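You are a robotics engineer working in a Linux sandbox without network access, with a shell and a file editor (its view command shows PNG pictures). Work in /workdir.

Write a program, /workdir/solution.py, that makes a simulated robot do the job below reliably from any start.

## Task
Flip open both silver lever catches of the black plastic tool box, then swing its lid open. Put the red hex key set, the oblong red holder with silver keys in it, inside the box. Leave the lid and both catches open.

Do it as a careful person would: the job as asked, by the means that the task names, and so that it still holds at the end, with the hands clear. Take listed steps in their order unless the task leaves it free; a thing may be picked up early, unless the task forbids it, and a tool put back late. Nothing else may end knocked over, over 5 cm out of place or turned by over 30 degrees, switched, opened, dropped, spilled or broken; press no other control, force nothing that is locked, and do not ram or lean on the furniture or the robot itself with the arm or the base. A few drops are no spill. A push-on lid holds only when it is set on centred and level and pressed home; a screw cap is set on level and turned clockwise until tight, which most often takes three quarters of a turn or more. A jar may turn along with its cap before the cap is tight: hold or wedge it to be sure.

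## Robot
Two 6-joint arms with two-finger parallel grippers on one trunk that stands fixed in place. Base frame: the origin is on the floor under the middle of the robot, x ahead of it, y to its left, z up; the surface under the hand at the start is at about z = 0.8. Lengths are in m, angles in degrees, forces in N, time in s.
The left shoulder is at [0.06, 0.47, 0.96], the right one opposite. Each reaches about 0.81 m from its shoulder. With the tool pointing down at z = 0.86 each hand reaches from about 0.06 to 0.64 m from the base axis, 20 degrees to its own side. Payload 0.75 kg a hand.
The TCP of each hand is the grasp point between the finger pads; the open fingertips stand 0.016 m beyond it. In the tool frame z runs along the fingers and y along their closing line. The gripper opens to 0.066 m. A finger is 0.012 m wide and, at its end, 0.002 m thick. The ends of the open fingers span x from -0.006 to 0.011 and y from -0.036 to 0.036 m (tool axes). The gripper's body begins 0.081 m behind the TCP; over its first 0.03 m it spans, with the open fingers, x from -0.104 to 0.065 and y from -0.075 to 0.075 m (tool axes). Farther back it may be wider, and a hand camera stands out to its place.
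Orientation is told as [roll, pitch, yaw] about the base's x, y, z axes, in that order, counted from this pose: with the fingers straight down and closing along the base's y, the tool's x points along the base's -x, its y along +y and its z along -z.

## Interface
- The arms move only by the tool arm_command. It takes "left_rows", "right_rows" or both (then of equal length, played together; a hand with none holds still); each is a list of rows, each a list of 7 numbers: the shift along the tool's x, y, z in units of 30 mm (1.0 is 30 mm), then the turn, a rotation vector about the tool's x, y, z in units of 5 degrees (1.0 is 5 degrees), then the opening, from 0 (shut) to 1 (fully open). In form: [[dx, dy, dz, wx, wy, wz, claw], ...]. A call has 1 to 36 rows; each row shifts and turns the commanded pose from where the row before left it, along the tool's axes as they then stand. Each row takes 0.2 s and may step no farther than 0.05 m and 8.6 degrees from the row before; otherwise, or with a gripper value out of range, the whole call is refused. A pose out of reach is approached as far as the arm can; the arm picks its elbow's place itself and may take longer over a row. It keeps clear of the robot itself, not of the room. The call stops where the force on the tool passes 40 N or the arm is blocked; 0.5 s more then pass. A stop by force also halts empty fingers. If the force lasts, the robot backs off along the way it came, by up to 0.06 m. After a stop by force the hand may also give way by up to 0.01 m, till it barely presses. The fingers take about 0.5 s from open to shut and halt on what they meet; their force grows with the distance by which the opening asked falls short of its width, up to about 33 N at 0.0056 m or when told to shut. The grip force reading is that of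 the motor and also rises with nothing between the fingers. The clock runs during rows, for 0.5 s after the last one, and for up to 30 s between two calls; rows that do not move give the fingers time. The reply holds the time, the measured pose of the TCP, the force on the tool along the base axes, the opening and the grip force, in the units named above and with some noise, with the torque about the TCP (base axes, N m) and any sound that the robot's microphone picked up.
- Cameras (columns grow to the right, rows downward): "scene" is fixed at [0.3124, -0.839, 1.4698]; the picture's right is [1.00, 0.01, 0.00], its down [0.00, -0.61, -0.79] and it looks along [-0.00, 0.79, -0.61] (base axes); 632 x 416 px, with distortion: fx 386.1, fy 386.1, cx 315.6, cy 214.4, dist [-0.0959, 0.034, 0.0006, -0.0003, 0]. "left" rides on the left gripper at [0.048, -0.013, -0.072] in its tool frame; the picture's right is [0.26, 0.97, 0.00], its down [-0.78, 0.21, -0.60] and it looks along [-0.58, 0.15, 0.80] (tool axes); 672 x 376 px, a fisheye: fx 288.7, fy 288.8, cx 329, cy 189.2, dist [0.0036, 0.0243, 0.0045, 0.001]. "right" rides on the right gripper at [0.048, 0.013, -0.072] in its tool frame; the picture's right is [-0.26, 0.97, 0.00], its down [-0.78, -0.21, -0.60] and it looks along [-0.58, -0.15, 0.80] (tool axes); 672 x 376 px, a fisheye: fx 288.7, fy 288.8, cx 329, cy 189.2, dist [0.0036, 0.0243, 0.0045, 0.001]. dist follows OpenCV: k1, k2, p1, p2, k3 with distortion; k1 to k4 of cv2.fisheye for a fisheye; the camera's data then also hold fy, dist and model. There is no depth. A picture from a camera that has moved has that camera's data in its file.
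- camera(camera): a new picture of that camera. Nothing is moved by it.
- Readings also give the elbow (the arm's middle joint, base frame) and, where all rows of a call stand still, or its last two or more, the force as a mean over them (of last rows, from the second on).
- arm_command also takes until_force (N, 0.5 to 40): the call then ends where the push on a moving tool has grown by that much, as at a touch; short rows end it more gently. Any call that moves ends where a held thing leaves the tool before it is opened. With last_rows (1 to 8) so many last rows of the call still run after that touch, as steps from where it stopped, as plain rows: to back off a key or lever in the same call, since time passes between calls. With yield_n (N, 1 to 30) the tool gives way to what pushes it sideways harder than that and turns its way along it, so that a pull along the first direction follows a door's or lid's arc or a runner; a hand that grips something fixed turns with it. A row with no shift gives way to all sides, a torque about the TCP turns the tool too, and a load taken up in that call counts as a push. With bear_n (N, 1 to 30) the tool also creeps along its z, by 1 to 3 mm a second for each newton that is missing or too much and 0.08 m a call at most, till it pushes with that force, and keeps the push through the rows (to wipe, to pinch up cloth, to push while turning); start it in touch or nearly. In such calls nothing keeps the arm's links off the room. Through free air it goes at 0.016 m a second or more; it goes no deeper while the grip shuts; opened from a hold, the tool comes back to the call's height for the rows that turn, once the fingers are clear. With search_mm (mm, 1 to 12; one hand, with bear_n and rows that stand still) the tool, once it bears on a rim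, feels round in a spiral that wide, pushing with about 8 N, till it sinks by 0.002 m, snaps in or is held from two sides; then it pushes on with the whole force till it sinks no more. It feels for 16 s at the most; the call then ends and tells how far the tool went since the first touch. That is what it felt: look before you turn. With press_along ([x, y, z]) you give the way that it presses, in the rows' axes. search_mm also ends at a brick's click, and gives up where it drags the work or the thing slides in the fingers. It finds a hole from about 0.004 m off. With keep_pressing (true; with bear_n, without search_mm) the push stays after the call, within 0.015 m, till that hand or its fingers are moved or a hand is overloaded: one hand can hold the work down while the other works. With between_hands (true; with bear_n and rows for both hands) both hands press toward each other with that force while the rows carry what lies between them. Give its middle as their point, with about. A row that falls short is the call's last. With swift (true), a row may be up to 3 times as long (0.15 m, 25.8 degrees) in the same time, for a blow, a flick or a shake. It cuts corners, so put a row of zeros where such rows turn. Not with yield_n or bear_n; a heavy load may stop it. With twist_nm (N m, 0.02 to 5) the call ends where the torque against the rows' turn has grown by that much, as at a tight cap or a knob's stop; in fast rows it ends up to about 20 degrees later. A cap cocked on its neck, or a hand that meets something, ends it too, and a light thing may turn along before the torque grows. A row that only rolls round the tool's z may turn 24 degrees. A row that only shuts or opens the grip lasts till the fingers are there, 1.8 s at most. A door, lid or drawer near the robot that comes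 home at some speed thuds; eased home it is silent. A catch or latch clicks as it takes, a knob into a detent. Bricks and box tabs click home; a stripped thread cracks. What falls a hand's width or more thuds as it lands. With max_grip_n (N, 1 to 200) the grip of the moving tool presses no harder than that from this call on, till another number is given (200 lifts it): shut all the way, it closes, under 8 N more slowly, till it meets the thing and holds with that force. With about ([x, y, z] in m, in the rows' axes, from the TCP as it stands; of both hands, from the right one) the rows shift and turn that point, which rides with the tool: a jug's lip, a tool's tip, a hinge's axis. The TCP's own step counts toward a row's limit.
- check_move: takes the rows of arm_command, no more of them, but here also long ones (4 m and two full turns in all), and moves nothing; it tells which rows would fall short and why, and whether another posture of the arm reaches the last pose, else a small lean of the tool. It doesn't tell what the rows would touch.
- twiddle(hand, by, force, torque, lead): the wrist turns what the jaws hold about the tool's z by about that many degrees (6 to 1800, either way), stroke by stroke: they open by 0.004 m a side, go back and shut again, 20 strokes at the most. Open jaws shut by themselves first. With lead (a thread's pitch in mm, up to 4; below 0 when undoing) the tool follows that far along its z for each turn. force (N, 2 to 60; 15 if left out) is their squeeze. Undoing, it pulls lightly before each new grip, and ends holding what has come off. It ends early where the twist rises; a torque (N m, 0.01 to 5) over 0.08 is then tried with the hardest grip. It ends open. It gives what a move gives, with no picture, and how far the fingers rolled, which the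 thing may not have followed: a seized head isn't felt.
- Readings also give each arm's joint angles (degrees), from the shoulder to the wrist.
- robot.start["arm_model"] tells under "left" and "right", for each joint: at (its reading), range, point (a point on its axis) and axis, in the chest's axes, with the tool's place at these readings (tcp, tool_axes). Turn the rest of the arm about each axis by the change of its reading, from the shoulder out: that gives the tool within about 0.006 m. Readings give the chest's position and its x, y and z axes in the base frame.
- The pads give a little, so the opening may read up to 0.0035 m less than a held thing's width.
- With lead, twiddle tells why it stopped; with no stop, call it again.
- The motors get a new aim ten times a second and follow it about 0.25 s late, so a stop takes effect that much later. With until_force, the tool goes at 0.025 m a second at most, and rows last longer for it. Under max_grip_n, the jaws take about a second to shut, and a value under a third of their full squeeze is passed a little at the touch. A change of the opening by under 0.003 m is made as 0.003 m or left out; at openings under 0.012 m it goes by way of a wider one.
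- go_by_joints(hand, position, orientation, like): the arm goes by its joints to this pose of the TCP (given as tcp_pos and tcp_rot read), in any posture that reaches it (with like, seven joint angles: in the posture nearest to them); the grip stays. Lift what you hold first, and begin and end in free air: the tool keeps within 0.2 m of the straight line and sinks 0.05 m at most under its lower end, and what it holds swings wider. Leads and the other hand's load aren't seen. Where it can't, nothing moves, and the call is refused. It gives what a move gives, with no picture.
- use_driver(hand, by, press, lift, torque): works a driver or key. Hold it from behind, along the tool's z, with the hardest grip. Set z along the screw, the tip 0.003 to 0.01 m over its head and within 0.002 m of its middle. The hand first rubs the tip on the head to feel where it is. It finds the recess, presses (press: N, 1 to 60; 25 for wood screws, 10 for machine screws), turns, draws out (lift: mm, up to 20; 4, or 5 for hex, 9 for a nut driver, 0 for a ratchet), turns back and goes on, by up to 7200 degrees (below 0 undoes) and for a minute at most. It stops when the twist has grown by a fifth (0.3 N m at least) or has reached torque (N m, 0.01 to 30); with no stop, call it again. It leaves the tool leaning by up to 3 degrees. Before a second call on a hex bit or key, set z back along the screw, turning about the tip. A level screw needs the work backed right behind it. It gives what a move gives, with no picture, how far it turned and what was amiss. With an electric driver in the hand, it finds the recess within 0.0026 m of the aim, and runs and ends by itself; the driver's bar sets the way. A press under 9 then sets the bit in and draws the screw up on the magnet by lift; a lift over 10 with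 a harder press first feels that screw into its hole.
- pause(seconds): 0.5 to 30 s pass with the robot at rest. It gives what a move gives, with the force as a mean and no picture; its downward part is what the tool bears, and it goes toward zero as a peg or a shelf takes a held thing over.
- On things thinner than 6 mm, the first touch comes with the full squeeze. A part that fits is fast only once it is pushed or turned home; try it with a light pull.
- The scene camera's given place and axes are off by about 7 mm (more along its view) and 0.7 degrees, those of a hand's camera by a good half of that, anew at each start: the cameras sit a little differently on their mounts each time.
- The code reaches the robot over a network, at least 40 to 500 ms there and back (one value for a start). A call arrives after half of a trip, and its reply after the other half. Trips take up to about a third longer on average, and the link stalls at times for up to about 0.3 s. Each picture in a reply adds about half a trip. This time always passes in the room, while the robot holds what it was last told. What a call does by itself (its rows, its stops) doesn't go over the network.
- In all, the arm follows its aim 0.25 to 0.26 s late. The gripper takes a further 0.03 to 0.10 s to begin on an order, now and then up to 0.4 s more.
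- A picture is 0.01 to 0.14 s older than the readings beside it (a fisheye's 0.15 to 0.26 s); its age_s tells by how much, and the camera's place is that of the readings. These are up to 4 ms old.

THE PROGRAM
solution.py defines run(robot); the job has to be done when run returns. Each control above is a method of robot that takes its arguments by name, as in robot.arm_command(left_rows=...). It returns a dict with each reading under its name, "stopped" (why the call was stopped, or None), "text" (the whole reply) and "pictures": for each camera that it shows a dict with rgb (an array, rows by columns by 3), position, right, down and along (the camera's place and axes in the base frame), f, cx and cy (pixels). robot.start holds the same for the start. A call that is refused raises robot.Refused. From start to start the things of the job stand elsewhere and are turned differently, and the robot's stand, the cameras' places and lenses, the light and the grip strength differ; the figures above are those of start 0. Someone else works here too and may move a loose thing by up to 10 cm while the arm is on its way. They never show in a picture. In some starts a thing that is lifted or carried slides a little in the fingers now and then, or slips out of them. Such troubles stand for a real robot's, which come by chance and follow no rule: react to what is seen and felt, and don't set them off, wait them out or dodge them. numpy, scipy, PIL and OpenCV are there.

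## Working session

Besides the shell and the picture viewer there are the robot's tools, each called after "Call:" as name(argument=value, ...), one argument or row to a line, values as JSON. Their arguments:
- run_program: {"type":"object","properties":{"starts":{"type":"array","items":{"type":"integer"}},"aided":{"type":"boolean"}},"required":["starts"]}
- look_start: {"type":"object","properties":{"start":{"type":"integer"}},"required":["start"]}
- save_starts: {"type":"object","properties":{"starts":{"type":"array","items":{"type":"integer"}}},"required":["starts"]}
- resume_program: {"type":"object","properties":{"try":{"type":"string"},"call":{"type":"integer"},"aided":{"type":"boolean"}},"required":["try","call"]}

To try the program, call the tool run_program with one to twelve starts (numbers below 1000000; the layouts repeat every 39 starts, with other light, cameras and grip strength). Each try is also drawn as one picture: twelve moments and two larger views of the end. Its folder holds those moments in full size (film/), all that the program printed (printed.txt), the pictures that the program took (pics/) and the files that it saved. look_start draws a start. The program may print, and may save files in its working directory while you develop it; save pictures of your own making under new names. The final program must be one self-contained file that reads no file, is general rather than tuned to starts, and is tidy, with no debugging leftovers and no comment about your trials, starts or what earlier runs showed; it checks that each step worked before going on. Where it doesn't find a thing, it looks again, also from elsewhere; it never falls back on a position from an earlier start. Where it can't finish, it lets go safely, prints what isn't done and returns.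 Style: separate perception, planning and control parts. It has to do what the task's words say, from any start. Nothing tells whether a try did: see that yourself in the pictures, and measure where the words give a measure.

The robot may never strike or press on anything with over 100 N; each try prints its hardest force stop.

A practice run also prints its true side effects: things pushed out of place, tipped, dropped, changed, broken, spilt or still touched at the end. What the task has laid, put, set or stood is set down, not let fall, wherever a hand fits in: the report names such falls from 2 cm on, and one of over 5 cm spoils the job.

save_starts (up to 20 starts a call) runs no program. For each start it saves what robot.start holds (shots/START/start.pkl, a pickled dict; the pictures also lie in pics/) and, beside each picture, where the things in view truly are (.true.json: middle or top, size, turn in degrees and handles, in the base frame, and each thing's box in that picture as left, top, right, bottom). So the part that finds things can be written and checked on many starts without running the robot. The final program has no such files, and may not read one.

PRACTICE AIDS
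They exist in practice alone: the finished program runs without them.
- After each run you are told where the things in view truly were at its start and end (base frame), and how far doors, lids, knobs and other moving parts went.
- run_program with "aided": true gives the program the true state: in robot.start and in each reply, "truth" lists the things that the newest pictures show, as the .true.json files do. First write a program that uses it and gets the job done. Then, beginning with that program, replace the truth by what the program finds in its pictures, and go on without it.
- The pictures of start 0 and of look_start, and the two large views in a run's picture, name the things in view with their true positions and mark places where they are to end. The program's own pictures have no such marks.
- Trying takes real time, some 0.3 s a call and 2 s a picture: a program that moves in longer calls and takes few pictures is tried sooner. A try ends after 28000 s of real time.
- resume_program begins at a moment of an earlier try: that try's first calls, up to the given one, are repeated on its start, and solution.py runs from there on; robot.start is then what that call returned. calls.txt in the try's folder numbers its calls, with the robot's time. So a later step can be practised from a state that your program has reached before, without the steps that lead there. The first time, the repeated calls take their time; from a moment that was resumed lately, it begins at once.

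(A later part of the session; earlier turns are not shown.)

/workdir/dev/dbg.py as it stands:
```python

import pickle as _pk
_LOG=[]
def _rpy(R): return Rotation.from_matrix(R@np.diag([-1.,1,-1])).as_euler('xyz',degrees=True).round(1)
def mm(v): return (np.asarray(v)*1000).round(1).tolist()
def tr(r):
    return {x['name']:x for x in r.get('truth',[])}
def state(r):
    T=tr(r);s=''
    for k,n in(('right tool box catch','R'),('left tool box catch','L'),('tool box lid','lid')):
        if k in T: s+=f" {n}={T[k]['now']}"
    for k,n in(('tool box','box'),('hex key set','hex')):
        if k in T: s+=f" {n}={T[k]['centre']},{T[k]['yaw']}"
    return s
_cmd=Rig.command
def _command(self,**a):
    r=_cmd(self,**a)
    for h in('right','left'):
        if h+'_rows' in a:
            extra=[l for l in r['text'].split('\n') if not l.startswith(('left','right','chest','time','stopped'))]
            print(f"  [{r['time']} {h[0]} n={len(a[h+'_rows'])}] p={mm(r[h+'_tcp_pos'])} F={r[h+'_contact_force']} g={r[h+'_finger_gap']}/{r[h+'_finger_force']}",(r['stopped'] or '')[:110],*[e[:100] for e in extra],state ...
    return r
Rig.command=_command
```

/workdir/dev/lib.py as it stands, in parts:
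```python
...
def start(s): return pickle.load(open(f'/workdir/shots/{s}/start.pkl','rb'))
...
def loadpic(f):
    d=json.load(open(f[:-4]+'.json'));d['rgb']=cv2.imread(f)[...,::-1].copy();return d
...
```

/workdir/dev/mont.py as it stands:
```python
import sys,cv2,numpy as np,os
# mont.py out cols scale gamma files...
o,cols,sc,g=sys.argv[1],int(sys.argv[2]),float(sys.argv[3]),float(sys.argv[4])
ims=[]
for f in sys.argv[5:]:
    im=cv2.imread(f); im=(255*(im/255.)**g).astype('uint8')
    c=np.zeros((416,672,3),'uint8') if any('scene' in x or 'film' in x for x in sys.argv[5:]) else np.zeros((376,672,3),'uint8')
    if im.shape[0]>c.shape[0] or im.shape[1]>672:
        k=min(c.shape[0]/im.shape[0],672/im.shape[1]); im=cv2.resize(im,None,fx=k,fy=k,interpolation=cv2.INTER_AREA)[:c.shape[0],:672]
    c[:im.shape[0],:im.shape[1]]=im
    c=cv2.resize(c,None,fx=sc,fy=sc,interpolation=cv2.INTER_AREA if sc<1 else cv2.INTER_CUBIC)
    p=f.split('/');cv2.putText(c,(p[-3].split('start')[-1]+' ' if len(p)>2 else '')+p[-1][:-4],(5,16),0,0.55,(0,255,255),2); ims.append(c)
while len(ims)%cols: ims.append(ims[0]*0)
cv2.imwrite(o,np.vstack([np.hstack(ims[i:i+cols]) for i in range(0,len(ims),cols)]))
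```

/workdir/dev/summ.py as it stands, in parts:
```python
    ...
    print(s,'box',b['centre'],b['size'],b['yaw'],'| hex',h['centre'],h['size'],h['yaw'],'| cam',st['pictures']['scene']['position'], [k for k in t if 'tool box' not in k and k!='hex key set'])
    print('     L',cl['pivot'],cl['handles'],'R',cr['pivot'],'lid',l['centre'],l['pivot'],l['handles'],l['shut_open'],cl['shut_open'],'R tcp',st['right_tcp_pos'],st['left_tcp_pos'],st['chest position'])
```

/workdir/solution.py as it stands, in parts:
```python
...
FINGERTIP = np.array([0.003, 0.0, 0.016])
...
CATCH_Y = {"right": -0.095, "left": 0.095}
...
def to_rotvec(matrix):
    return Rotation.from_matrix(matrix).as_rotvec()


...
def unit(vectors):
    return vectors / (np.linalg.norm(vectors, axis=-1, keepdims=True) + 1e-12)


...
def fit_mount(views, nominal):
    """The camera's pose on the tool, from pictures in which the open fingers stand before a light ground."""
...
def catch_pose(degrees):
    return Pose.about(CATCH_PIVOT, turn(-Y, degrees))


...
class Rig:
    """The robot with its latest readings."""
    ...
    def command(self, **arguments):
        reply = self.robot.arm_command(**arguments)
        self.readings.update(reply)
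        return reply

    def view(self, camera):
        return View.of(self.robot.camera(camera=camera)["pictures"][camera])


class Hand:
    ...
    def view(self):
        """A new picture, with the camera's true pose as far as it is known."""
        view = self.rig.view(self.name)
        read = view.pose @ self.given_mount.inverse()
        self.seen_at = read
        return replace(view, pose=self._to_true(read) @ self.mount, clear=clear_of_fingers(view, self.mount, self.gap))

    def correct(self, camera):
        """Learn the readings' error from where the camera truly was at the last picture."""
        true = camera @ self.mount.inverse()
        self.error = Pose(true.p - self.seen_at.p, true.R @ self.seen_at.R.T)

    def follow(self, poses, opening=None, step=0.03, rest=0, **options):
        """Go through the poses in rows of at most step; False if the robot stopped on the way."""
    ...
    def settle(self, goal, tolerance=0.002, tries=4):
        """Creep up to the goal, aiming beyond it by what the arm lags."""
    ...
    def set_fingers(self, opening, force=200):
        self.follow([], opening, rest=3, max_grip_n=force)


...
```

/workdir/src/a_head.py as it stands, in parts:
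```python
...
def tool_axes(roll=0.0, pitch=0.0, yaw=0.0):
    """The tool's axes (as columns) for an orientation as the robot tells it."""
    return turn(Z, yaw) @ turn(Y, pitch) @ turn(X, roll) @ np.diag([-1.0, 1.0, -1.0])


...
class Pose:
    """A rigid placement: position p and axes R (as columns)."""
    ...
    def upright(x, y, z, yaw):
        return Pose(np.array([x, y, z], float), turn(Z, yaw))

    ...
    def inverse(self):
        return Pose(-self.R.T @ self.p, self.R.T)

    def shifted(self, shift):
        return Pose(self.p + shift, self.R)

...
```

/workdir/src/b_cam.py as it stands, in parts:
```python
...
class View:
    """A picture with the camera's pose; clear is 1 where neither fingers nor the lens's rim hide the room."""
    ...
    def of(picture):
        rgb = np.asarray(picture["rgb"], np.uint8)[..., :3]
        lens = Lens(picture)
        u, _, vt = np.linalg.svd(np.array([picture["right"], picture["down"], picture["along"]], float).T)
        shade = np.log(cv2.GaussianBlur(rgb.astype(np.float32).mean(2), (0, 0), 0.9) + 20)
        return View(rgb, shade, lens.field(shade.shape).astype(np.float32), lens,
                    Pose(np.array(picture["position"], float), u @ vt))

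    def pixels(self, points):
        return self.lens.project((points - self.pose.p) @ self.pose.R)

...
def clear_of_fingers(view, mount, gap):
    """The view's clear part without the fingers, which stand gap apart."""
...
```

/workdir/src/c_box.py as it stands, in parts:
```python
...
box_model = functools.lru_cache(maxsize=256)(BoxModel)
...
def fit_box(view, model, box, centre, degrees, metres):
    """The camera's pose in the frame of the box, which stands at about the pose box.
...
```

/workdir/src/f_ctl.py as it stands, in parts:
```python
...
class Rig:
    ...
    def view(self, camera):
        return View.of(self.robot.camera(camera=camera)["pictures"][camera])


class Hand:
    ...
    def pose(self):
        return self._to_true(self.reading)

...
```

```bash
cd /workdir; R=runs/005_start0; sed 's/ hex=.*//; s/lid=-0.0 //' $R/printed.txt | head -36 | cut -c1-170
```

```text
  [2.0 r n=7] p=[330.4, -358.4, 1097.7] F=[12.1, 7.2, 8.5] g=0.066/0.0   R=0.0 L=0.0 box=[0.45, -0.05, 0.837],-90.0
  [3.7 r n=5] p=[357.7, -359.8, 1022.4] F=[-12.5, -4.1, -5.8] g=0.066/0.1   R=0.0 L=0.0 box=[0.45, -0.05, 0.837],-90.0
mount right [-7.8, -2.0, 8.7] 0.7869998995935092
  [5.7 l n=5] p=[331.1, 361.3, 1098.2] F=[11.4, -4.6, 8.0] g=0.066/0.1   R=0.0 L=0.0 box=[0.45, -0.05, 0.837],-90.0
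  [7.4 l n=5] p=[358.7, 362.2, 1021.9] F=[-11.2, 2.8, -4.2] g=0.066/0.0   R=0.0 L=0.0 box=[0.45, -0.05, 0.837],-90.0
mount left [-5.2, -2.7, 3.0] 0.7565511285791522
  [10.8 r n=12] p=[342.1, -143.7, 964.7] F=[-1.0, 0.6, 5.3] g=0.066/0.0   R=0.0 L=0.0 box=[0.45, -0.05, 0.837],-90.0
look far 0.69 137 err [-9.7, 4.2, 1.8] [ 3.2  1.7 -2.2] tip [-113.9, -88.7, 150.6] [  3.9 -23.4  -3.9]
  [13.1 r n=6] p=[373.4, -147.0, 911.9] F=[1.2, 4.2, 6.6] g=0.066/0.2   R=0.0 L=0.0 box=[0.45, -0.05, 0.837],-90.0
look near 0.7 94 err [-8.9, 3.3, 0.0] [ 3.2  1.7 -2.6] tip [-81.4, -93.5, 96.2] [  0.7 -25.4  -0.9]
  [15.0 r n=4] p=[384.9, -148.4, 885.7] F=[1.2, 3.4, 8.1] g=0.066/0.1   R=0.0 L=0.0 box=[0.45, -0.05, 0.837],-90.0
look at 0.64 78 err [-8.6, 2.8, -0.1] [ 3.4  1.9 -2.6] tip [-69.7, -95.5, 69.9] [  0.6 -24.9  -0.3]
  [16.9 r n=3] p=[385.8, -148.6, 884.8] F=[2.6, 8.3, 10.4] g=0.0354/32.8   R=0.0 L=0.0 box=[0.45, -0.051, 0.837],-90.0
  [17.7 r n=1] p=[385.8, -148.7, 884.8] F=[6.6, 11.1, 10.1] g=0.0354/32.9   R=0.0 L=0.0 box=[0.45, -0.051, 0.837],-90.0
  [18.6 r n=1] p=[385.3, -149.1, 884.7] F=[10.7, 14.8, 9.5] g=0.0354/32.5   R=0.2 L=0.0 box=[0.45, -0.051, 0.837],-90.0
  [19.4 r n=1] p=[383.9, -149.6, 884.7] F=[13.0, 13.3, 9.0] g=0.0354/32.8   R=0.2 L=0.0 box=[0.449, -0.051, 0.837],-90.0
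  [20.3 r n=1] p=[382.6, -150.0, 884.8] F=[13.0, 10.5, 10.4] g=0.0354/32.6   R=0.2 L=0.0 box=[0.447, -0.051, 0.837],-90.0
  [21.1 r n=1] p=[381.8, -149.9, 884.8] F=[14.1, 13.5, 11.5] g=0.0354/32.6   R=0.2 L=0.0 box=[0.447, -0.052, 0.837],-90.0
  [22.0 r n=1] p=[379.6, -149.9, 884.5] F=[13.9, 12.1, 12.9] g=0.0356/33.3   R=0.2 L=0.0 box=[0.445, -0.052, 0.838],-90.0
  [22.8 r n=1] p=[377.9, -149.9, 884.1] F=[13.4, 9.4, 14.5] g=0.0356/32.8   R=0.2 L=0.0 box=[0.444, -0.052, 0.84],-90.0
  [23.7 r n=1] p=[376.2, -149.7, 883.8] F=[11.7, 8.1, 17.4] g=0.0356/33.3   R=0.2 L=0.0 box=[0.443, -0.052, 0.841],-90.0
  [24.5 r n=1] p=[374.3, -149.9, 882.9] F=[9.9, 7.0, 18.8] g=0.0356/33.3   R=0.2 L=0.0 box=[0.442, -0.052, 0.843],-90.0
  [25.4 r n=1] p=[372.6, -149.8, 882.4] F=[8.1, 4.4, 22.6] g=0.0356/33.1   R=0.2 L=0.0 box=[0.441, -0.052, 0.844],-90.0
  [26.2 r n=1] p=[371.5, -149.7, 881.5] F=[6.2, 3.3, 24.6] g=0.0356/33.2   R=0.2 L=0.0 box=[0.44, -0.052, 0.845],-90.0
  [27.0 r n=1] p=[369.5, -150.0, 879.8] F=[4.1, 1.2, 25.6] g=0.0356/33.0   R=0.2 L=0.0 box=[0.439, -0.052, 0.847],-90.0
  [27.9 r n=1] p=[368.9, -150.0, 878.7] F=[3.6, -1.4, 25.6] g=0.0356/33.0   R=0.3 L=0.0 box=[0.439, -0.052, 0.847],-90.0
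  [28.7 r n=1] p=[368.7, -149.8, 877.7] F=[1.4, -3.5, 27.3] g=0.0356/33.3   R=0.3 L=0.0 box=[0.438, -0.052, 0.848],-90.0
  [29.6 r n=1] p=[365.2, -148.5, 865.1] F=[5.0, 1.6, 16.1] g=0.0358/32.9   R=0.2 L=0.0 box=[0.436, -0.051, 0.85],-90.0
  [30.4 r n=1] p=[362.9, -148.9, 860.7] F=[5.5, 3.0, 17.6] g=0.0354/32.8   R=0.2 L=0.0 box=[0.435, -0.051, 0.851],-90.0
  [31.3 r n=1] p=[362.7, -148.8, 857.6] F=[3.7, 1.7, 19.2] g=0.0356/33.4   R=0.2 L=0.0 box=[0.435, -0.051, 0.851],-90.0
  [32.1 r n=1] p=[363.0, -148.7, 857.6] F=[0.3, -0.9, 24.3] g=0.0356/32.7   R=0.2 L=0.0 box=[0.435, -0.051, 0.851],-90.0
  [33.0 r n=1] p=[362.7, -147.6, 857.0] F=[-2.2, -0.8, 28.1] g=0.0356/33.0   R=0.4 L=0.0 box=[0.435, -0.05, 0.852],-90.0
  [34.4 r n=3] p=[357.8, -150.5, 838.6] F=[0.0, -0.5, 3.9] g=0.066/0.0   R=0.0 L=0.0 box=[0.435, -0.049, 0.837],-89.0
  [36.1 r n=5] p=[347.5, -154.2, 895.1] F=[0.5, -2.8, -9.7] g=0.066/0.0   R=0.0 L=0.0 box=[0.435, -0.049, 0.837],-89.0
look after 0.52 60 err [5.7, 2.5, -1.0] [ 3.3  3.  -3.1] tip [-93.1, -101.9, 78.3] [ -0.6 -23.8  -0.4]
  [38.8 r n=8] p=[349.6, -351.6, 993.0] F=[11.0, 6.8, 1.3] g=0.066/0.0   R=0.0 L=0.0 box=[0.435, -0.049, 0.837],-89.0
```

```bash
cd /workdir/dev; cat > t_handle.py <<'E'
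from lib import *
st=start(0);box=Pose.upright(.45,-.05,.8,0);out=[]
given=Pose(np.array(st['right_tcp_pos']),tool_axes(*st['right_tcp_rot'])).inverse()@View.of(st['pictures']['right']).pose
mount=given.shifted([-.0078,-.002,.0087])
def fitted(f):
    v=View.of(loadpic(f));tool=v.pose@given.inverse();v=replace(v,pose=tool@mount,clear=clear_of_fingers(v,mount,.066))
    return replace(v,pose=fit_box(v,box_model(),box,tool.p,3,.008).pose)
def rect(v,P):
    uv=v.pixels(P).astype('float32');return cv2.remap((255*(v.rgb[...,::-1]/255.)**.5).astype('uint8'),uv[...,0],uv[...,1],cv2.INTER_CUBIC)
for n in['009','017']:
    v=fitted(f'../runs/003_start0/pics/{n}_right.png');Yy,Zz=np.meshgrid(np.arange(-.1,.1,.00025),np.arange(.17,.09,-.00025))
    im=rect(v,np.stack([Yy*0,Yy,Zz],-1));im[::40,::3]=(0,255,0);im[::3,::40]=(0,255,0);out.append(im)
for f,y in(('003_start0/pics/021',-.113),('003_start0/pics/012',.077)):
    v=fitted(f'../runs/{f}_right.png');Xx,Zz=np.meshgrid(np.arange(-.1,-.04,.00025),np.arange(.11,.03,-.00025))
    im=rect(v,np.stack([Xx,Xx*0+y,Zz],-1));im[::40,::3]=(0,255,0);im[::3,::40]=(0,255,0);out.append(im)
cv2.imwrite('../view/a.png',np.vstack([np.hstack([out[0],out[2]]),np.hstack([out[1],out[3]])]))
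E
python t_handle.py
```

```text
Traceback (most recent call last):
  File "/workdir/dev/t_handle.py", line 16, in <module>
    cv2.imwrite('../view/a.png',np.vstack([np.hstack([out[0],out[2]]),np.hstack([out[1],out[3]])]))
                                           ~~~~~~~~~^^^^^^^^^^^^^^^^^
ValueError: all the input array dimensions except for the concatenation axis must match exactly, but along dimension 0, the array at index 0 has size 321 and the array at index 1 has size 320
```

View /workdir/view/a.png

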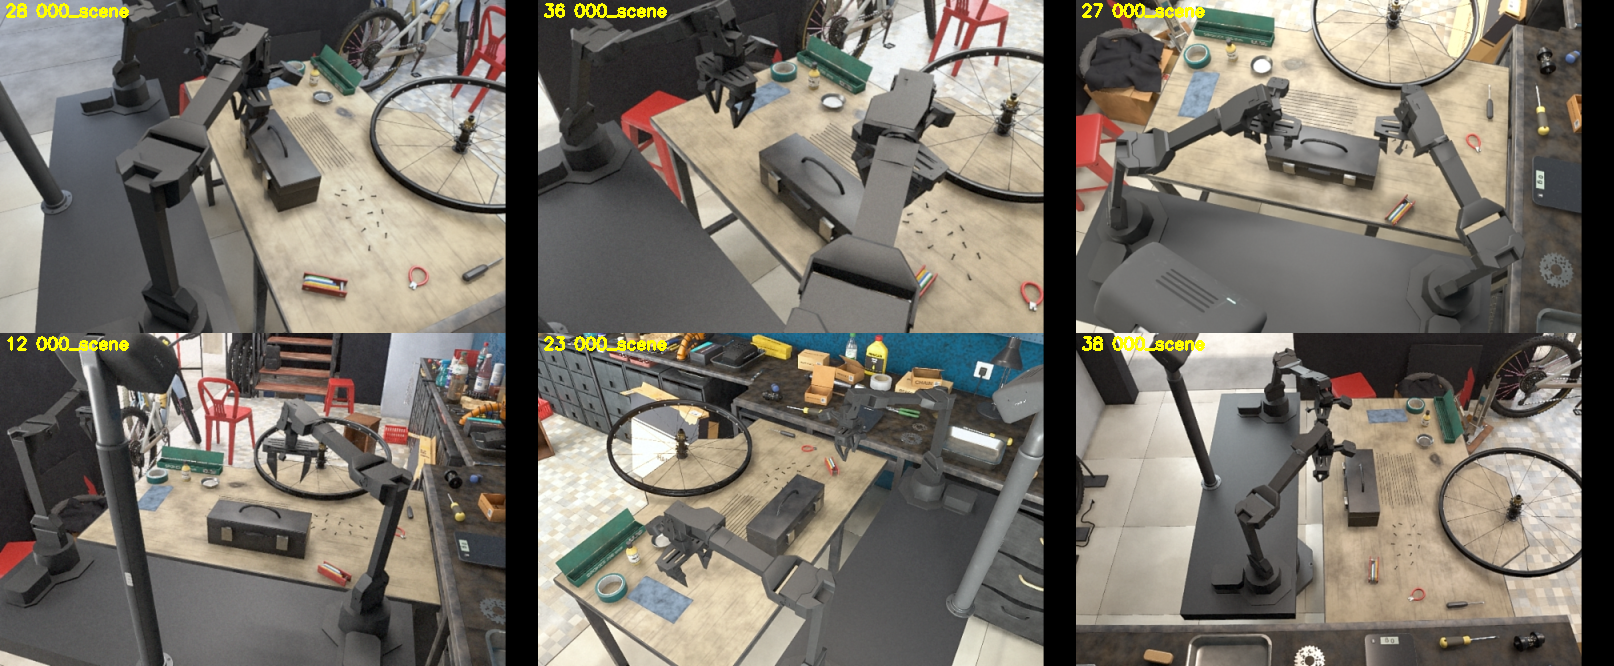

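```bash
cd /workdir/dev; sed -i 's/;out.append(im)/;out.append(im[:320])/' t_handle.py; rm -f ../view/a.png; python t_handle.py
```

```text
(no output)
```

View /workdir/view/a.png

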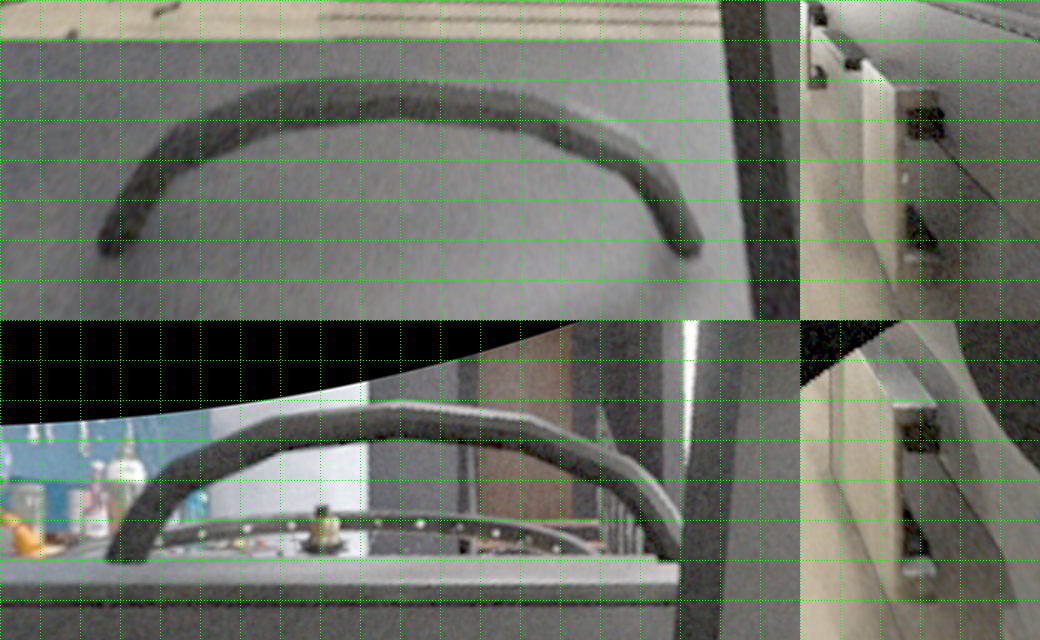

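```bash
cd /workdir; cat > dev/e4.py <<'E'
def at_tip(point,R): return Pose(np.asarray(point)-R@FINGERTIP,R)
def calib(hand):
    views=[View.of(hand.rig.robot.start['pictures'][hand.name])]
    hand.follow([Pose(np.array([0.33,hand.side*0.36,1.10]),tool_axes(0,0,0)),Pose(np.array([0.36,hand.side*.36,1.02]),tool_axes(0,20,0))],1,rest=2);views.append(hand.view())
    f=fit_mount(views,hand.given_mount);hand.mount=f.pose;print('mount',hand.name,mm(f.pose.p-hand.given_mount.p),f.quality)
def look(hand,box,model,deg=2,m=0.008,tag=''):
    v=hand.view();f=fit_box(v,model,box,hand.pose.p,deg,m);hand.correct(box@f.pose)
    print('look',tag,round(f.quality,2),round(f.support),'err',mm(hand.error.p),np.degrees(to_rotvec(hand.error.R)).round(1),'tip',mm(box.inverse()(hand.pose(FINGERTIP))),_rpy(hand.pose.R))
def prep(robot):
    rig=Rig(robot)
    for h in rig.hands.values(): calib(h)
    b=tr(robot.start)['tool box']['centre'];box=Pose.upright(b[0],b[1],.8,0)
    return rig,box
def hold(rig,box,name,state):
    hand=rig.hands[name];s=hand.side
    z=unit(np.array([.35,-s*.6,-.72]));y=unit(np.cross(z,s*Y));R=np.stack([np.cross(y,z),y,z],1)
    if R[1,0]*s<0: R=R*[-1,-1,1]
    goal=box@Pose(np.array([0,0,.145])+.004*z,R)
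    hand.follow([goal.shifted(-.12*goal.R[:,2]+[0,0,.03]),goal.shifted(-.06*goal.R[:,2])],1,rest=2);look(hand,box,box_model(**state),3,.01,'hold')
    hand.settle(goal,.003);hand.set_fingers(0)
    d=hand.aim.R.T@unit(np.array([.2,0,-1]))
    r=rig.command(**{name+'_rows':[[0,0,0,0,0,0,0]]*10},bear_n=20,press_along=d.tolist(),keep_pressing=True);print(r['text'].replace('\n',' | '))
    r=rig.robot.pause(seconds=1);print(r[name+'_tcp_pos'],r[name+'_contact_force'])
def unhold(rig,box,name):
    hand=rig.hands[name];hand.aim=hand.reading;hand.follow([],rest=2);hand.set_fingers(1)
    hand.follow([hand.pose.shifted(-.08*hand.pose.R[:,2]),Pose(np.array([.35,hand.side*.25,1.05]),tool_axes(0,-10,0))])
def catch(rig,box,name,state,force=200,step=5):
    hand=rig.hands[name];model=box_model(**state);y=CATCH_Y[name];other='left' if name=='right' else 'right'
    hold(rig,box,other,state)
    R=tool_axes(0,-25,0);goal=box@at_tip([-.070,y,.070],R)
    hand.follow([goal.shifted([-.04,hand.side*.05,.10]),goal.shifted(-.08*goal.R[:,2])],1,rest=2);look(hand,box,model,3,.01,'far')
    hand.follow([goal.shifted(-.03*goal.R[:,2]+hand.lag)],step=.02,rest=2);look(hand,box,model,1.5,.005,'near')
    hand.settle(goal,.0015);look(hand,box,model,1,.003,'at')
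    hand.settle(goal,.0015);rig.view('scene')
    hand.set_fingers(0,force)
    tip0=hand.pose.p;tip=box.inverse()(hand.pose(FINGERTIP))+[-.005,0,.008];start=hand.pose.shifted(hand.lag)
    for k in range(1,14):
        if not hand.follow([start.shifted([-.004*k,0,0])],step=.005): break
        print('     other',mm(rig.readings[other+'_tcp_pos']),rig.readings[other+'_contact_force'])
        if tip0[0]-hand.pose.p[0]>.02: break
    for a in range(45,100,10):
        if not hand.follow([Pose(tip0+hand.lag*[0,1,1]*0+[0,0,-.008]+box.R@(catch_pose(a)(tip)-tip),start.R)],step=.005): break
    hand.set_fingers(1)
    hand.follow([hand.pose.shifted([-.01,0,.07])],rest=2);state[name]=80;look(hand,box,box_model(**state),1.5,.008,'after')
    hand.follow([hand.pose.shifted([0,hand.side*.2,.1])])
    unhold(rig,box,other)
def run(robot):
    rig,box=prep(robot);state={}
    for name in('right','left'): catch(rig,box,name,state)
E
cat src/[a-f]_*.py dev/dbg.py dev/e4.py > solution.py
```

```text
(no output)
```

Call:
run_program(
  starts=[0],
  aided=true,
)

```text
start 0: the program ran to its end; ended at 112 s after 81 calls; force stops 0; side effects: none; picture: runs/006_start0/film.png
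truly, at the start (base frame, m): left tool box catch middle [0.378, 0.045, 0.865], turned to 0.0 degrees (shut 0.0, open 80.0); right tool box catch middle [0.378, -0.145, 0.865], turned to 0.0 degrees (shut 0.0, open 80.0); tool box lid middle [0.448, -0.05, 0.9], turned to -0.0 degrees (shut 0.0, open 105.0); hex key set middle [0.427, -0.404, 0.814], turned 84.0 degrees; tool box middle [0.45, -0.05, 0.837], turned -90.0 degrees; shop rag middle [0.625, 0.452, 0.801], its own corners [[0.521, 0.494, 0.801], [0.522, 0.494, 0.803], [0.721, 0.503, 0.802], [0.72, 0.506, 0.801]], 52% lying open
truly, at the end (base frame, m): left tool box catch middle [0.386, 0.068, 0.865], turned to 0.0 degrees (shut 0.0, open 80.0); right tool box catch middle [0.371, -0.122, 0.84], turned to 80.0 degrees (shut 0.0, open 80.0); tool box lid middle [0.459, -0.025, 0.9], turned to -0.0 degrees (shut 0.0, open 105.0); hex key set middle [0.427, -0.404, 0.814], turned 84.0 degrees; tool box middle [0.46, -0.025, 0.837], turned -89.0 degrees; spoke middle [0.576, 0.035, 0.802], turned 177.0 degrees; shop rag middle [0.625, 0.452, 0.801], its own corners [[0.521, 0.494, 0.801], [0.522, 0.494, 0.803], [0.721, 0.503, 0.802], [0.72, 0.506, 0.801]], 52% lying open; spoke middle [0.604, 0.047, 0.802], turned 5.0 degrees; spoke middle [0.589, 0.018, 0.802], turned 4.0 degrees; spoke middle [0.617, 0.029, 0.802], turned 4.0 degrees; spoke middle [0.631, 0.036, 0.802], turned 177.0 degrees; spoke middle [0.645, 0.028, 0.802], turned 177.0 degrees; spoke middle [0.66, 0.022, 0.802], turned 178.0 degrees; spoke middle [0.674, 0.024, 0.802], turned 178.0 degrees; spoke middle [0.686, 0.033, 0.802], turned 178.0 degrees; spoke middle [0.701, 0.039, 0.802], turned 5.0 degrees
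truly, parts that move: left tool box catch turns from 0 (shut) to 80 (open) degrees: 0 at the start, 0 to 0.1 on the way, 0 at the end; right tool box catch turns from 0 (shut) to 80 (open) degrees: 0 at the start, 0 to 80 on the way, 80 at the end; tool box lid turns from 0 (shut) to 105 (open) degrees: -0 at the start, -0 to -0 on the way, -0 at the end
0]
  [90.7 l n=1] p=[386.1, 73.9, 866.6] F=[19.0, -17.8, 0.2] g=0.037/33.2   R=80.0 L=0.1 lid=-0.0 box=[0.465, -0.022, 0.837],-88.0 hex=[0.427, -0.404, 0.814],84.0
     other [465.2, -27.5, 923.2] [-9.5, -5.3, 23.1]
  [92.3 l n=1] p=[369.7, 71.9, 861.5] F=[0.1, -0.3, -0.8] g=0.0/24.2 stopped in row 1 (left hand): the held thing left the tool; the commanded pose is now the measured one  R=80.0 L=0.0 lid=-0.0 box=[0.465, -0.022, 0.837],-88.0 hex=[0.427, -0.404, 0.814],84.0
  [93.9 l n=5] p=[382.2, 66.4, 848.2] F=[1.3, -8.7, 3.0] g=0.0/23.9   R=80.0 L=0.0 lid=-0.0 box=[0.465, -0.022, 0.837],-88.0 hex=[0.427, -0.404, 0.814],84.0
  [94.8 l n=1] p=[382.4, 66.5, 847.0] F=[0.7, -6.8, 4.1] g=0.0/24.0   R=80.0 L=0.0 lid=-0.0 box=[0.465, -0.022, 0.837],-88.0 hex=[0.427, -0.404, 0.814],84.0
  [95.8 l n=1] p=[382.5, 66.0, 846.4] F=[-1.2, -4.1, 5.5] g=0.0/24.0   R=80.0 L=0.0 lid=-0.0 box=[0.466, -0.022, 0.837],-88.0 hex=[0.427, -0.404, 0.814],84.0
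  [96.7 l n=1] p=[382.5, 65.7, 844.2] F=[-1.3, -2.4, 6.5] g=0.0/24.0   R=80.0 L=0.0 lid=-0.0 box=[0.466, -0.022, 0.837],-88.0 hex=[0.427, -0.404, 0.814],84.0
  [97.5 l n=1] p=[382.6, 65.1, 841.3] F=[-1.3, -4.3, 6.7] g=0.0/24.1   R=80.0 L=0.0 lid=-0.0 box=[0.466, -0.022, 0.837],-88.0 hex=[0.427, -0.404, 0.814],84.0
  [98.3 l n=1] p=[383.7, 66.1, 836.4] F=[-6.0, 3.4, 5.7] g=0.0/24.5   R=80.0 L=0.0 lid=-0.0 box=[0.466, -0.022, 0.837],-88.0 hex=[0.427, -0.404, 0.814],84.0
  [100.4 l n=3] p=[382.7, 65.5, 836.2] F=[-4.0, 5.8, -1.7] g=0.0656/0.1   R=80.0 L=0.0 lid=-0.0 box=[0.466, -0.022, 0.837],-88.0 hex=[0.427, -0.404, 0.814],84.0
  [102.1 l n=5] p=[372.5, 68.5, 892.6] F=[1.8, -0.1, -8.2] g=0.0656/0.1   R=80.0 L=0.0 lid=-0.0 box=[0.466, -0.022, 0.837],-88.0 hex=[0.427, -0.404, 0.814],84.0
look after 0.36 48 err [-17.5, -29.7, 1.8] [ 0.  -0.2 -1.8] tip [-91.9, 90.1, 78.5] [  5.3 -21.4  -2.8]
  [104.7 l n=8] p=[373.8, 265.8, 988.7] F=[9.6, -8.1, -1.5] g=0.0656/0.1   R=80.0 L=0.0 lid=-0.0 box=[0.466, -0.022, 0.837],-88.0 hex=[0.427, -0.404, 0.814],84.0
  [105.7 r n=2] p=[466.9, -28.0, 923.1] F=[-5.8, -1.8, 23.7] g=0.0116/33.3   R=80.0 L=0.0 lid=-0.0 box=[0.466, -0.022, 0.837],-88.0 hex=[0.427, -0.404, 0.814],84.0
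  [107.4 r n=3] p=[478.5, -32.7, 935.0] F=[-2.4, -3.8, 24.5] g=0.0636/0.1   R=80.0 L=0.0 lid=-0.0 box=[0.461, -0.025, 0.837],-89.0 hex=[0.427, -0.404, 0.814],84.0
  [111.7 r n=18] p=[356.8, -251.5, 1010.4] F=[-0.7, 0.0, -9.3] g=0.0656/0.0   R=80.0 L=0.0 lid=-0.0 box=[0.46, -0.025, 0.837],-89.0 hex=[0.427, -0.404, 0.814],84.0
```

```bash
cd /workdir; R=runs/006_start0; sed 's/ hex=.*//; s/lid=-0.0 //' $R/printed.txt | sed -n '7,112p' | grep -v other | cut -c1-150 | awk 'NR<=38 || (NR>=44 && NR<=78)'; grep -o "left_elbow.*" $R/printed.txt | head -1 | tr '|' '\n' | grep -v "right_\|chest\|elbow"
```

```text
  [13.9 l n=7] p=[450.0, -58.0, 943.2] F=[-13.3, 17.0, -2.9] g=0.066/0.0   R=0.0 L=0.0 box=[0.45, -0.05, 0.837],-90.0
  [15.6 l n=3] p=[449.8, -58.2, 942.7] F=[-10.9, 15.8, 1.1] g=0.0144/33.0   R=0.0 L=0.0 box=[0.45, -0.05, 0.837],-90.0
  [18.2 l n=10] p=[458.9, -66.7, 940.2] F=[-2.0, 2.0, 20.8] g=0.0144/33.0   R=0.0 L=0.0 box=[0.458, -0.058, 0.837],-89.0
time: 18.2 | left_tcp_pos: [0.4589, -0.0667, 0.9402] | left_tcp_rot: [33.7, -32.1, -108.5] | left_contact_force: [-2.0, 2.0, 20.8] | left_mean force: 
[0.4598, -0.0675, 0.9396] [-3.8, 3.1, 22.0]
  [22.7 r n=11] p=[341.2, -148.9, 958.0] F=[-7.6, -13.0, -0.5] g=0.066/0.0   R=0.0 L=0.0 box=[0.46, -0.06, 0.837],-89.0
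look far 0.7 155 err [-21.2, 16.7, 1.8] [ 3.3  2.  -3.5] tip [-126.6, -81.7, 143.9] [  3.2 -22.8  -5. ]
  [25.0 r n=6] p=[385.4, -155.4, 918.6] F=[0.7, 4.4, 5.2] g=0.066/0.1   R=0.0 L=0.0 box=[0.46, -0.06, 0.837],-89.0
look near 0.72 98 err [-20.8, 15.4, 0.5] [ 3.3  1.5 -4. ] tip [-81.2, -89.8, 103.4] [  0.9 -25.7  -1.1]
  [26.9 r n=4] p=[397.2, -160.0, 884.0] F=[1.4, 3.5, 7.6] g=0.066/0.1   R=0.0 L=0.0 box=[0.46, -0.06, 0.837],-89.0
look at 0.63 76 err [-20.9, 14.9, 0.5] [ 3.4  1.7 -4. ] tip [-69.6, -94.9, 68.8] [  0.7 -25.3  -0.6]
  [29.0 r n=3] p=[397.2, -160.9, 882.7] F=[0.4, 0.5, 5.7] g=0.0352/33.0   R=0.0 L=0.0 box=[0.46, -0.061, 0.837],-88.0
  [29.8 r n=1] p=[397.2, -161.0, 882.7] F=[10.1, 13.2, 8.0] g=0.0352/32.9   R=0.1 L=0.0 box=[0.46, -0.061, 0.837],-88.0
  [30.7 r n=1] p=[397.0, -161.2, 882.7] F=[15.8, 16.8, 4.4] g=0.0352/33.4   R=0.3 L=0.0 box=[0.46, -0.061, 0.837],-88.0
  [31.5 r n=1] p=[395.9, -161.7, 882.8] F=[20.2, 16.5, 2.4] g=0.0354/32.8   R=0.7 L=0.0 box=[0.46, -0.062, 0.837],-89.0
  [32.4 r n=1] p=[391.4, -162.1, 881.5] F=[16.5, 12.3, 0.6] g=0.0356/32.7   R=9.1 L=0.0 box=[0.459, -0.062, 0.837],-89.0
  [33.2 r n=1] p=[386.0, -161.9, 878.5] F=[20.1, 16.6, 0.3] g=0.0352/32.9   R=20.6 L=0.0 box=[0.459, -0.062, 0.837],-89.0
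  [34.0 r n=1] p=[382.8, -162.4, 876.9] F=[21.9, 17.7, 0.7] g=0.0352/33.0   R=26.4 L=0.0 box=[0.459, -0.063, 0.837],-89.0
  [34.9 r n=1] p=[378.3, -163.7, 874.7] F=[21.9, 17.8, 0.3] g=0.0356/32.9   R=32.1 L=0.0 box=[0.457, -0.064, 0.837],-89.0
  [35.7 r n=1] p=[375.9, -164.0, 874.1] F=[22.4, 16.3, 1.0] g=0.0356/33.6   R=34.6 L=0.0 box=[0.456, -0.065, 0.837],-89.0
  [37.4 r n=5] p=[376.9, -161.5, 871.0] F=[-6.5, -5.6, 17.2] g=0.0356/33.3   R=40.7 L=0.0 box=[0.458, -0.063, 0.837],-89.0
  [38.4 r n=2] p=[376.9, -160.7, 868.6] F=[-2.2, -1.4, 17.9] g=0.0356/33.0   R=45.7 L=0.0 box=[0.459, -0.062, 0.837],-89.0
  [39.5 r n=2] p=[374.3, -160.9, 860.3] F=[-1.3, -1.8, 14.9] g=0.0354/33.3   R=61.2 L=0.0 box=[0.459, -0.062, 0.837],-89.0
  [40.5 r n=2] p=[373.3, -160.9, 852.2] F=[-2.4, -1.4, 13.1] g=0.035/32.0   R=76.0 L=0.0 box=[0.459, -0.062, 0.837],-89.0
  [41.6 r n=2] p=[374.3, -160.3, 850.0] F=[-5.2, -1.9, 21.4] g=0.0356/32.7   R=80.0 L=0.0 box=[0.46, -0.061, 0.837],-89.0
  [42.6 r n=2] p=[375.5, -159.3, 849.5] F=[-7.2, -6.3, 27.2] g=0.0356/32.9   R=80.0 L=0.0 box=[0.461, -0.06, 0.837],-89.0
  [44.1 r n=3] p=[372.7, -159.0, 835.7] F=[2.1, 4.1, 5.9] g=0.0656/0.1   R=80.0 L=0.0 box=[0.461, -0.06, 0.837],-89.0
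  [45.7 r n=5] p=[361.8, -162.5, 893.0] F=[-1.2, -2.8, -9.2] g=0.0656/0.0   R=80.0 L=0.0 box=[0.461, -0.06, 0.837],-89.0
look after 0.54 67 err [-21.8, 15.0, 0.4] [ 3.4  2.1 -3.5] tip [-106.1, -97.6, 77.6] [ -0.1 -24.6   0.1]
  [48.6 r n=8] p=[363.2, -362.0, 989.5] F=[7.4, 4.3, -0.8] g=0.0656/0.0   R=80.0 L=0.0 box=[0.461, -0.06, 0.837],-89.0
  [49.6 l n=2] p=[464.0, -69.7, 936.0] F=[-5.0, 3.9, 22.2] g=0.0144/33.1   R=80.0 L=0.0 box=[0.461, -0.06, 0.837],-89.0
  [51.3 l n=3] p=[470.0, -67.1, 940.1] F=[9.0, -8.8, 26.0] g=0.064/0.0   R=80.0 L=0.0 box=[0.461, -0.06, 0.837],-89.0
  [55.5 l n=18] p=[352.9, 241.7, 1020.2] F=[10.3, -10.0, 1.0] g=0.066/0.0   R=80.0 L=0.0 box=[0.449, -0.036, 0.837],-90.0
  [60.0 r n=19] p=[450.3, -102.8, 985.6] F=[-10.7, -8.4, -1.1] g=0.0656/0.2   R=80.0 L=0.0 box=[0.449, -0.036, 0.837],-90.0
look hold 0.59 34 err [-2.4, -2.3, 4.9] [ 2.8 -0.4 -5.5] tip [5.0, -48.3, 177.5] [-33.3 -31.2 107.1]
  [62.6 r n=8] p=[453.0, -44.1, 936.5] F=[-12.2, -12.5, 1.3] g=0.0656/0.0   R=80.0 L=0.0 box=[0.449, -0.036, 0.837],-90.0
  [64.3 r n=3] p=[452.3, -43.0, 933.8] F=[-11.1, -9.4, -0.7] g=0.0136/33.2   R=80.0 L=0.0 box=[0.457, -0.035, 0.837],-90.0
  [66.9 r n=10] p=[464.0, -33.8, 931.5] F=[-12.2, -9.4, 21.1] g=0.014/32.5   R=80.0 L=0.0 box=[0.467, -0.028, 0.837],-89.0
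look near 0.6 91 err [-19.5, -25.2, 1.1] [-0.   0.6 -0.6] tip [-91.5, 86.2, 98.7] [  6.2 -23.1  -0.5]
  [75.4 l n=5] p=[394.7, 71.7, 872.9] F=[1.5, -3.1, 5.3] g=0.066/0.0   R=80.0 L=0.0 box=[0.469, -0.027, 0.837],-89.0
  [76.5 l n=2] p=[394.2, 72.0, 869.1] F=[-7.3, 11.8, 1.6] g=0.066/0.0   R=80.0 L=0.0 box=[0.469, -0.027, 0.837],-89.0
  [77.5 l n=2] p=[395.7, 69.9, 868.3] F=[-10.1, 14.2, 0.1] g=0.066/0.2   R=80.0 L=0.0 box=[0.469, -0.027, 0.837],-89.0
  [78.5 l n=2] p=[395.8, 69.8, 868.4] F=[-4.2, 5.5, 2.3] g=0.066/0.0   R=80.0 L=0.0 box=[0.469, -0.027, 0.837],-89.0
look at 0.63 72 err [-22.6, -26.2, 2.5] [-0.3  0.  -0.9] tip [-73.4, 94.7, 55.0] [  4.  -22.5  -1.4]
  [80.0 l n=2] p=[397.2, 71.3, 867.2] F=[-9.3, 14.6, 0.5] g=0.066/0.2   R=80.0 L=0.0 box=[0.469, -0.027, 0.837],-89.0
  [81.0 l n=2] p=[398.4, 71.0, 867.5] F=[-10.7, 14.4, 0.4] g=0.066/0.1   R=80.0 L=0.0 box=[0.469, -0.027, 0.837],-89.0
  [82.0 l n=2] p=[398.6, 70.9, 867.6] F=[-8.6, 13.6, 0.3] g=0.066/0.1   R=80.0 L=0.0 box=[0.469, -0.027, 0.837],-89.0
  [83.1 l n=2] p=[398.7, 70.8, 867.7] F=[-7.3, 12.4, 1.0] g=0.066/0.0   R=80.0 L=0.0 box=[0.469, -0.027, 0.837],-89.0
  [84.8 l n=3] p=[398.8, 70.6, 867.5] F=[-4.3, 6.2, 2.1] g=0.0358/32.7   R=80.0 L=0.0 box=[0.469, -0.027, 0.837],-89.0
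  [85.6 l n=1] p=[399.0, 70.3, 867.9] F=[-5.2, 12.2, -0.5] g=0.0364/33.5   R=80.0 L=0.0 box=[0.469, -0.027, 0.837],-89.0
  [86.5 l n=1] p=[399.0, 70.3, 867.9] F=[8.1, -4.7, 0.0] g=0.0364/32.9   R=80.0 L=0.0 box=[0.469, -0.027, 0.837],-89.0
  [87.3 l n=1] p=[398.8, 70.5, 867.8] F=[19.2, -20.2, 2.6] g=0.0364/33.3   R=80.0 L=0.1 box=[0.469, -0.027, 0.837],-89.0
  [88.2 l n=1] p=[396.3, 71.9, 867.9] F=[20.4, -21.8, 2.5] g=0.0366/33.2   R=80.0 L=0.1 box=[0.467, -0.025, 0.837],-89.0
  [89.0 l n=1] p=[393.9, 72.9, 867.9] F=[21.0, -21.3, 2.2] g=0.0366/32.7   R=80.0 L=0.1 box=[0.466, -0.023, 0.837],-89.0
  [89.9 l n=1] p=[390.9, 73.7, 867.5] F=[22.4, -21.3, 0.7] g=0.0366/33.2   R=80.0 L=0.1 box=[0.465, -0.022, 0.837],-88.0
  [90.7 l n=1] p=[386.1, 73.9, 866.6] F=[19.0, -17.8, 0.2] g=0.037/33.2   R=80.0 L=0.1 box=[0.465, -0.022, 0.837],-88.0
  [92.3 l n=1] p=[369.7, 71.9, 861.5] F=[0.1, -0.3, -0.8] g=0.0/24.2 stopped in row 1 (left hand): the held thing left the tool; the commanded pose is
  [93.9 l n=5] p=[382.2, 66.4, 848.2] F=[1.3, -8.7, 3.0] g=0.0/23.9   R=80.0 L=0.0 box=[0.465, -0.022, 0.837],-88.0
  [94.8 l n=1] p=[382.4, 66.5, 847.0] F=[0.7, -6.8, 4.1] g=0.0/24.0   R=80.0 L=0.0 box=[0.465, -0.022, 0.837],-88.0
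  [95.8 l n=1] p=[382.5, 66.0, 846.4] F=[-1.2, -4.1, 5.5] g=0.0/24.0   R=80.0 L=0.0 box=[0.466, -0.022, 0.837],-88.0
  [96.7 l n=1] p=[382.5, 65.7, 844.2] F=[-1.3, -2.4, 6.5] g=0.0/24.0   R=80.0 L=0.0 box=[0.466, -0.022, 0.837],-88.0
  [97.5 l n=1] p=[382.6, 65.1, 841.3] F=[-1.3, -4.3, 6.7] g=0.0/24.1   R=80.0 L=0.0 box=[0.466, -0.022, 0.837],-88.0
  [98.3 l n=1] p=[383.7, 66.1, 836.4] F=[-6.0, 3.4, 5.7] g=0.0/24.5   R=80.0 L=0.0 box=[0.466, -0.022, 0.837],-88.0
  [100.4 l n=3] p=[382.7, 65.5, 836.2] F=[-4.0, 5.8, -1.7] g=0.0656/0.1   R=80.0 L=0.0 box=[0.466, -0.022, 0.837],-88.0
  [102.1 l n=5] p=[372.5, 68.5, 892.6] F=[1.8, -0.1, -8.2] g=0.0656/0.1   R=80.0 L=0.0 box=[0.466, -0.022, 0.837],-88.0
look after 0.36 48 err [-17.5, -29.7, 1.8] [ 0.  -0.2 -1.8] tip [-91.9, 90.1, 78.5] [  5.3 -21.4  -2.8]
  [104.7 l n=8] p=[373.8, 265.8, 988.7] F=[9.6, -8.1, -1.5] g=0.0656/0.1   R=80.0 L=0.0 box=[0.466, -0.022, 0.837],-88.0
  [105.7 r n=2] p=[466.9, -28.0, 923.1] F=[-5.8, -1.8, 23.7] g=0.0116/33.3   R=80.0 L=0.0 box=[0.466, -0.022, 0.837],-88.0
  [107.4 r n=3] p=[478.5, -32.7, 935.0] F=[-2.4, -3.8, 24.5] g=0.0636/0.1   R=80.0 L=0.0 box=[0.461, -0.025, 0.837],-89.0
  [111.7 r n=18] p=[356.8, -251.5, 1010.4] F=[-0.7, 0.0, -9.3] g=0.0656/0.0   R=80.0 L=0.0 box=[0.46, -0.025, 0.837],-89.0
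 left joints allow a turn about the tool's z of: [120.0, -220.0] 
```

```bash
cd /workdir; R=runs/006_start0; python dev/mont.py view/a.png 2 1 0.7 $(ls $R/pics/*_scene.png | tail -2) $(ls $R/pics/*_left.png | sed -n '3p;6p')
```

```text
(no output)
```

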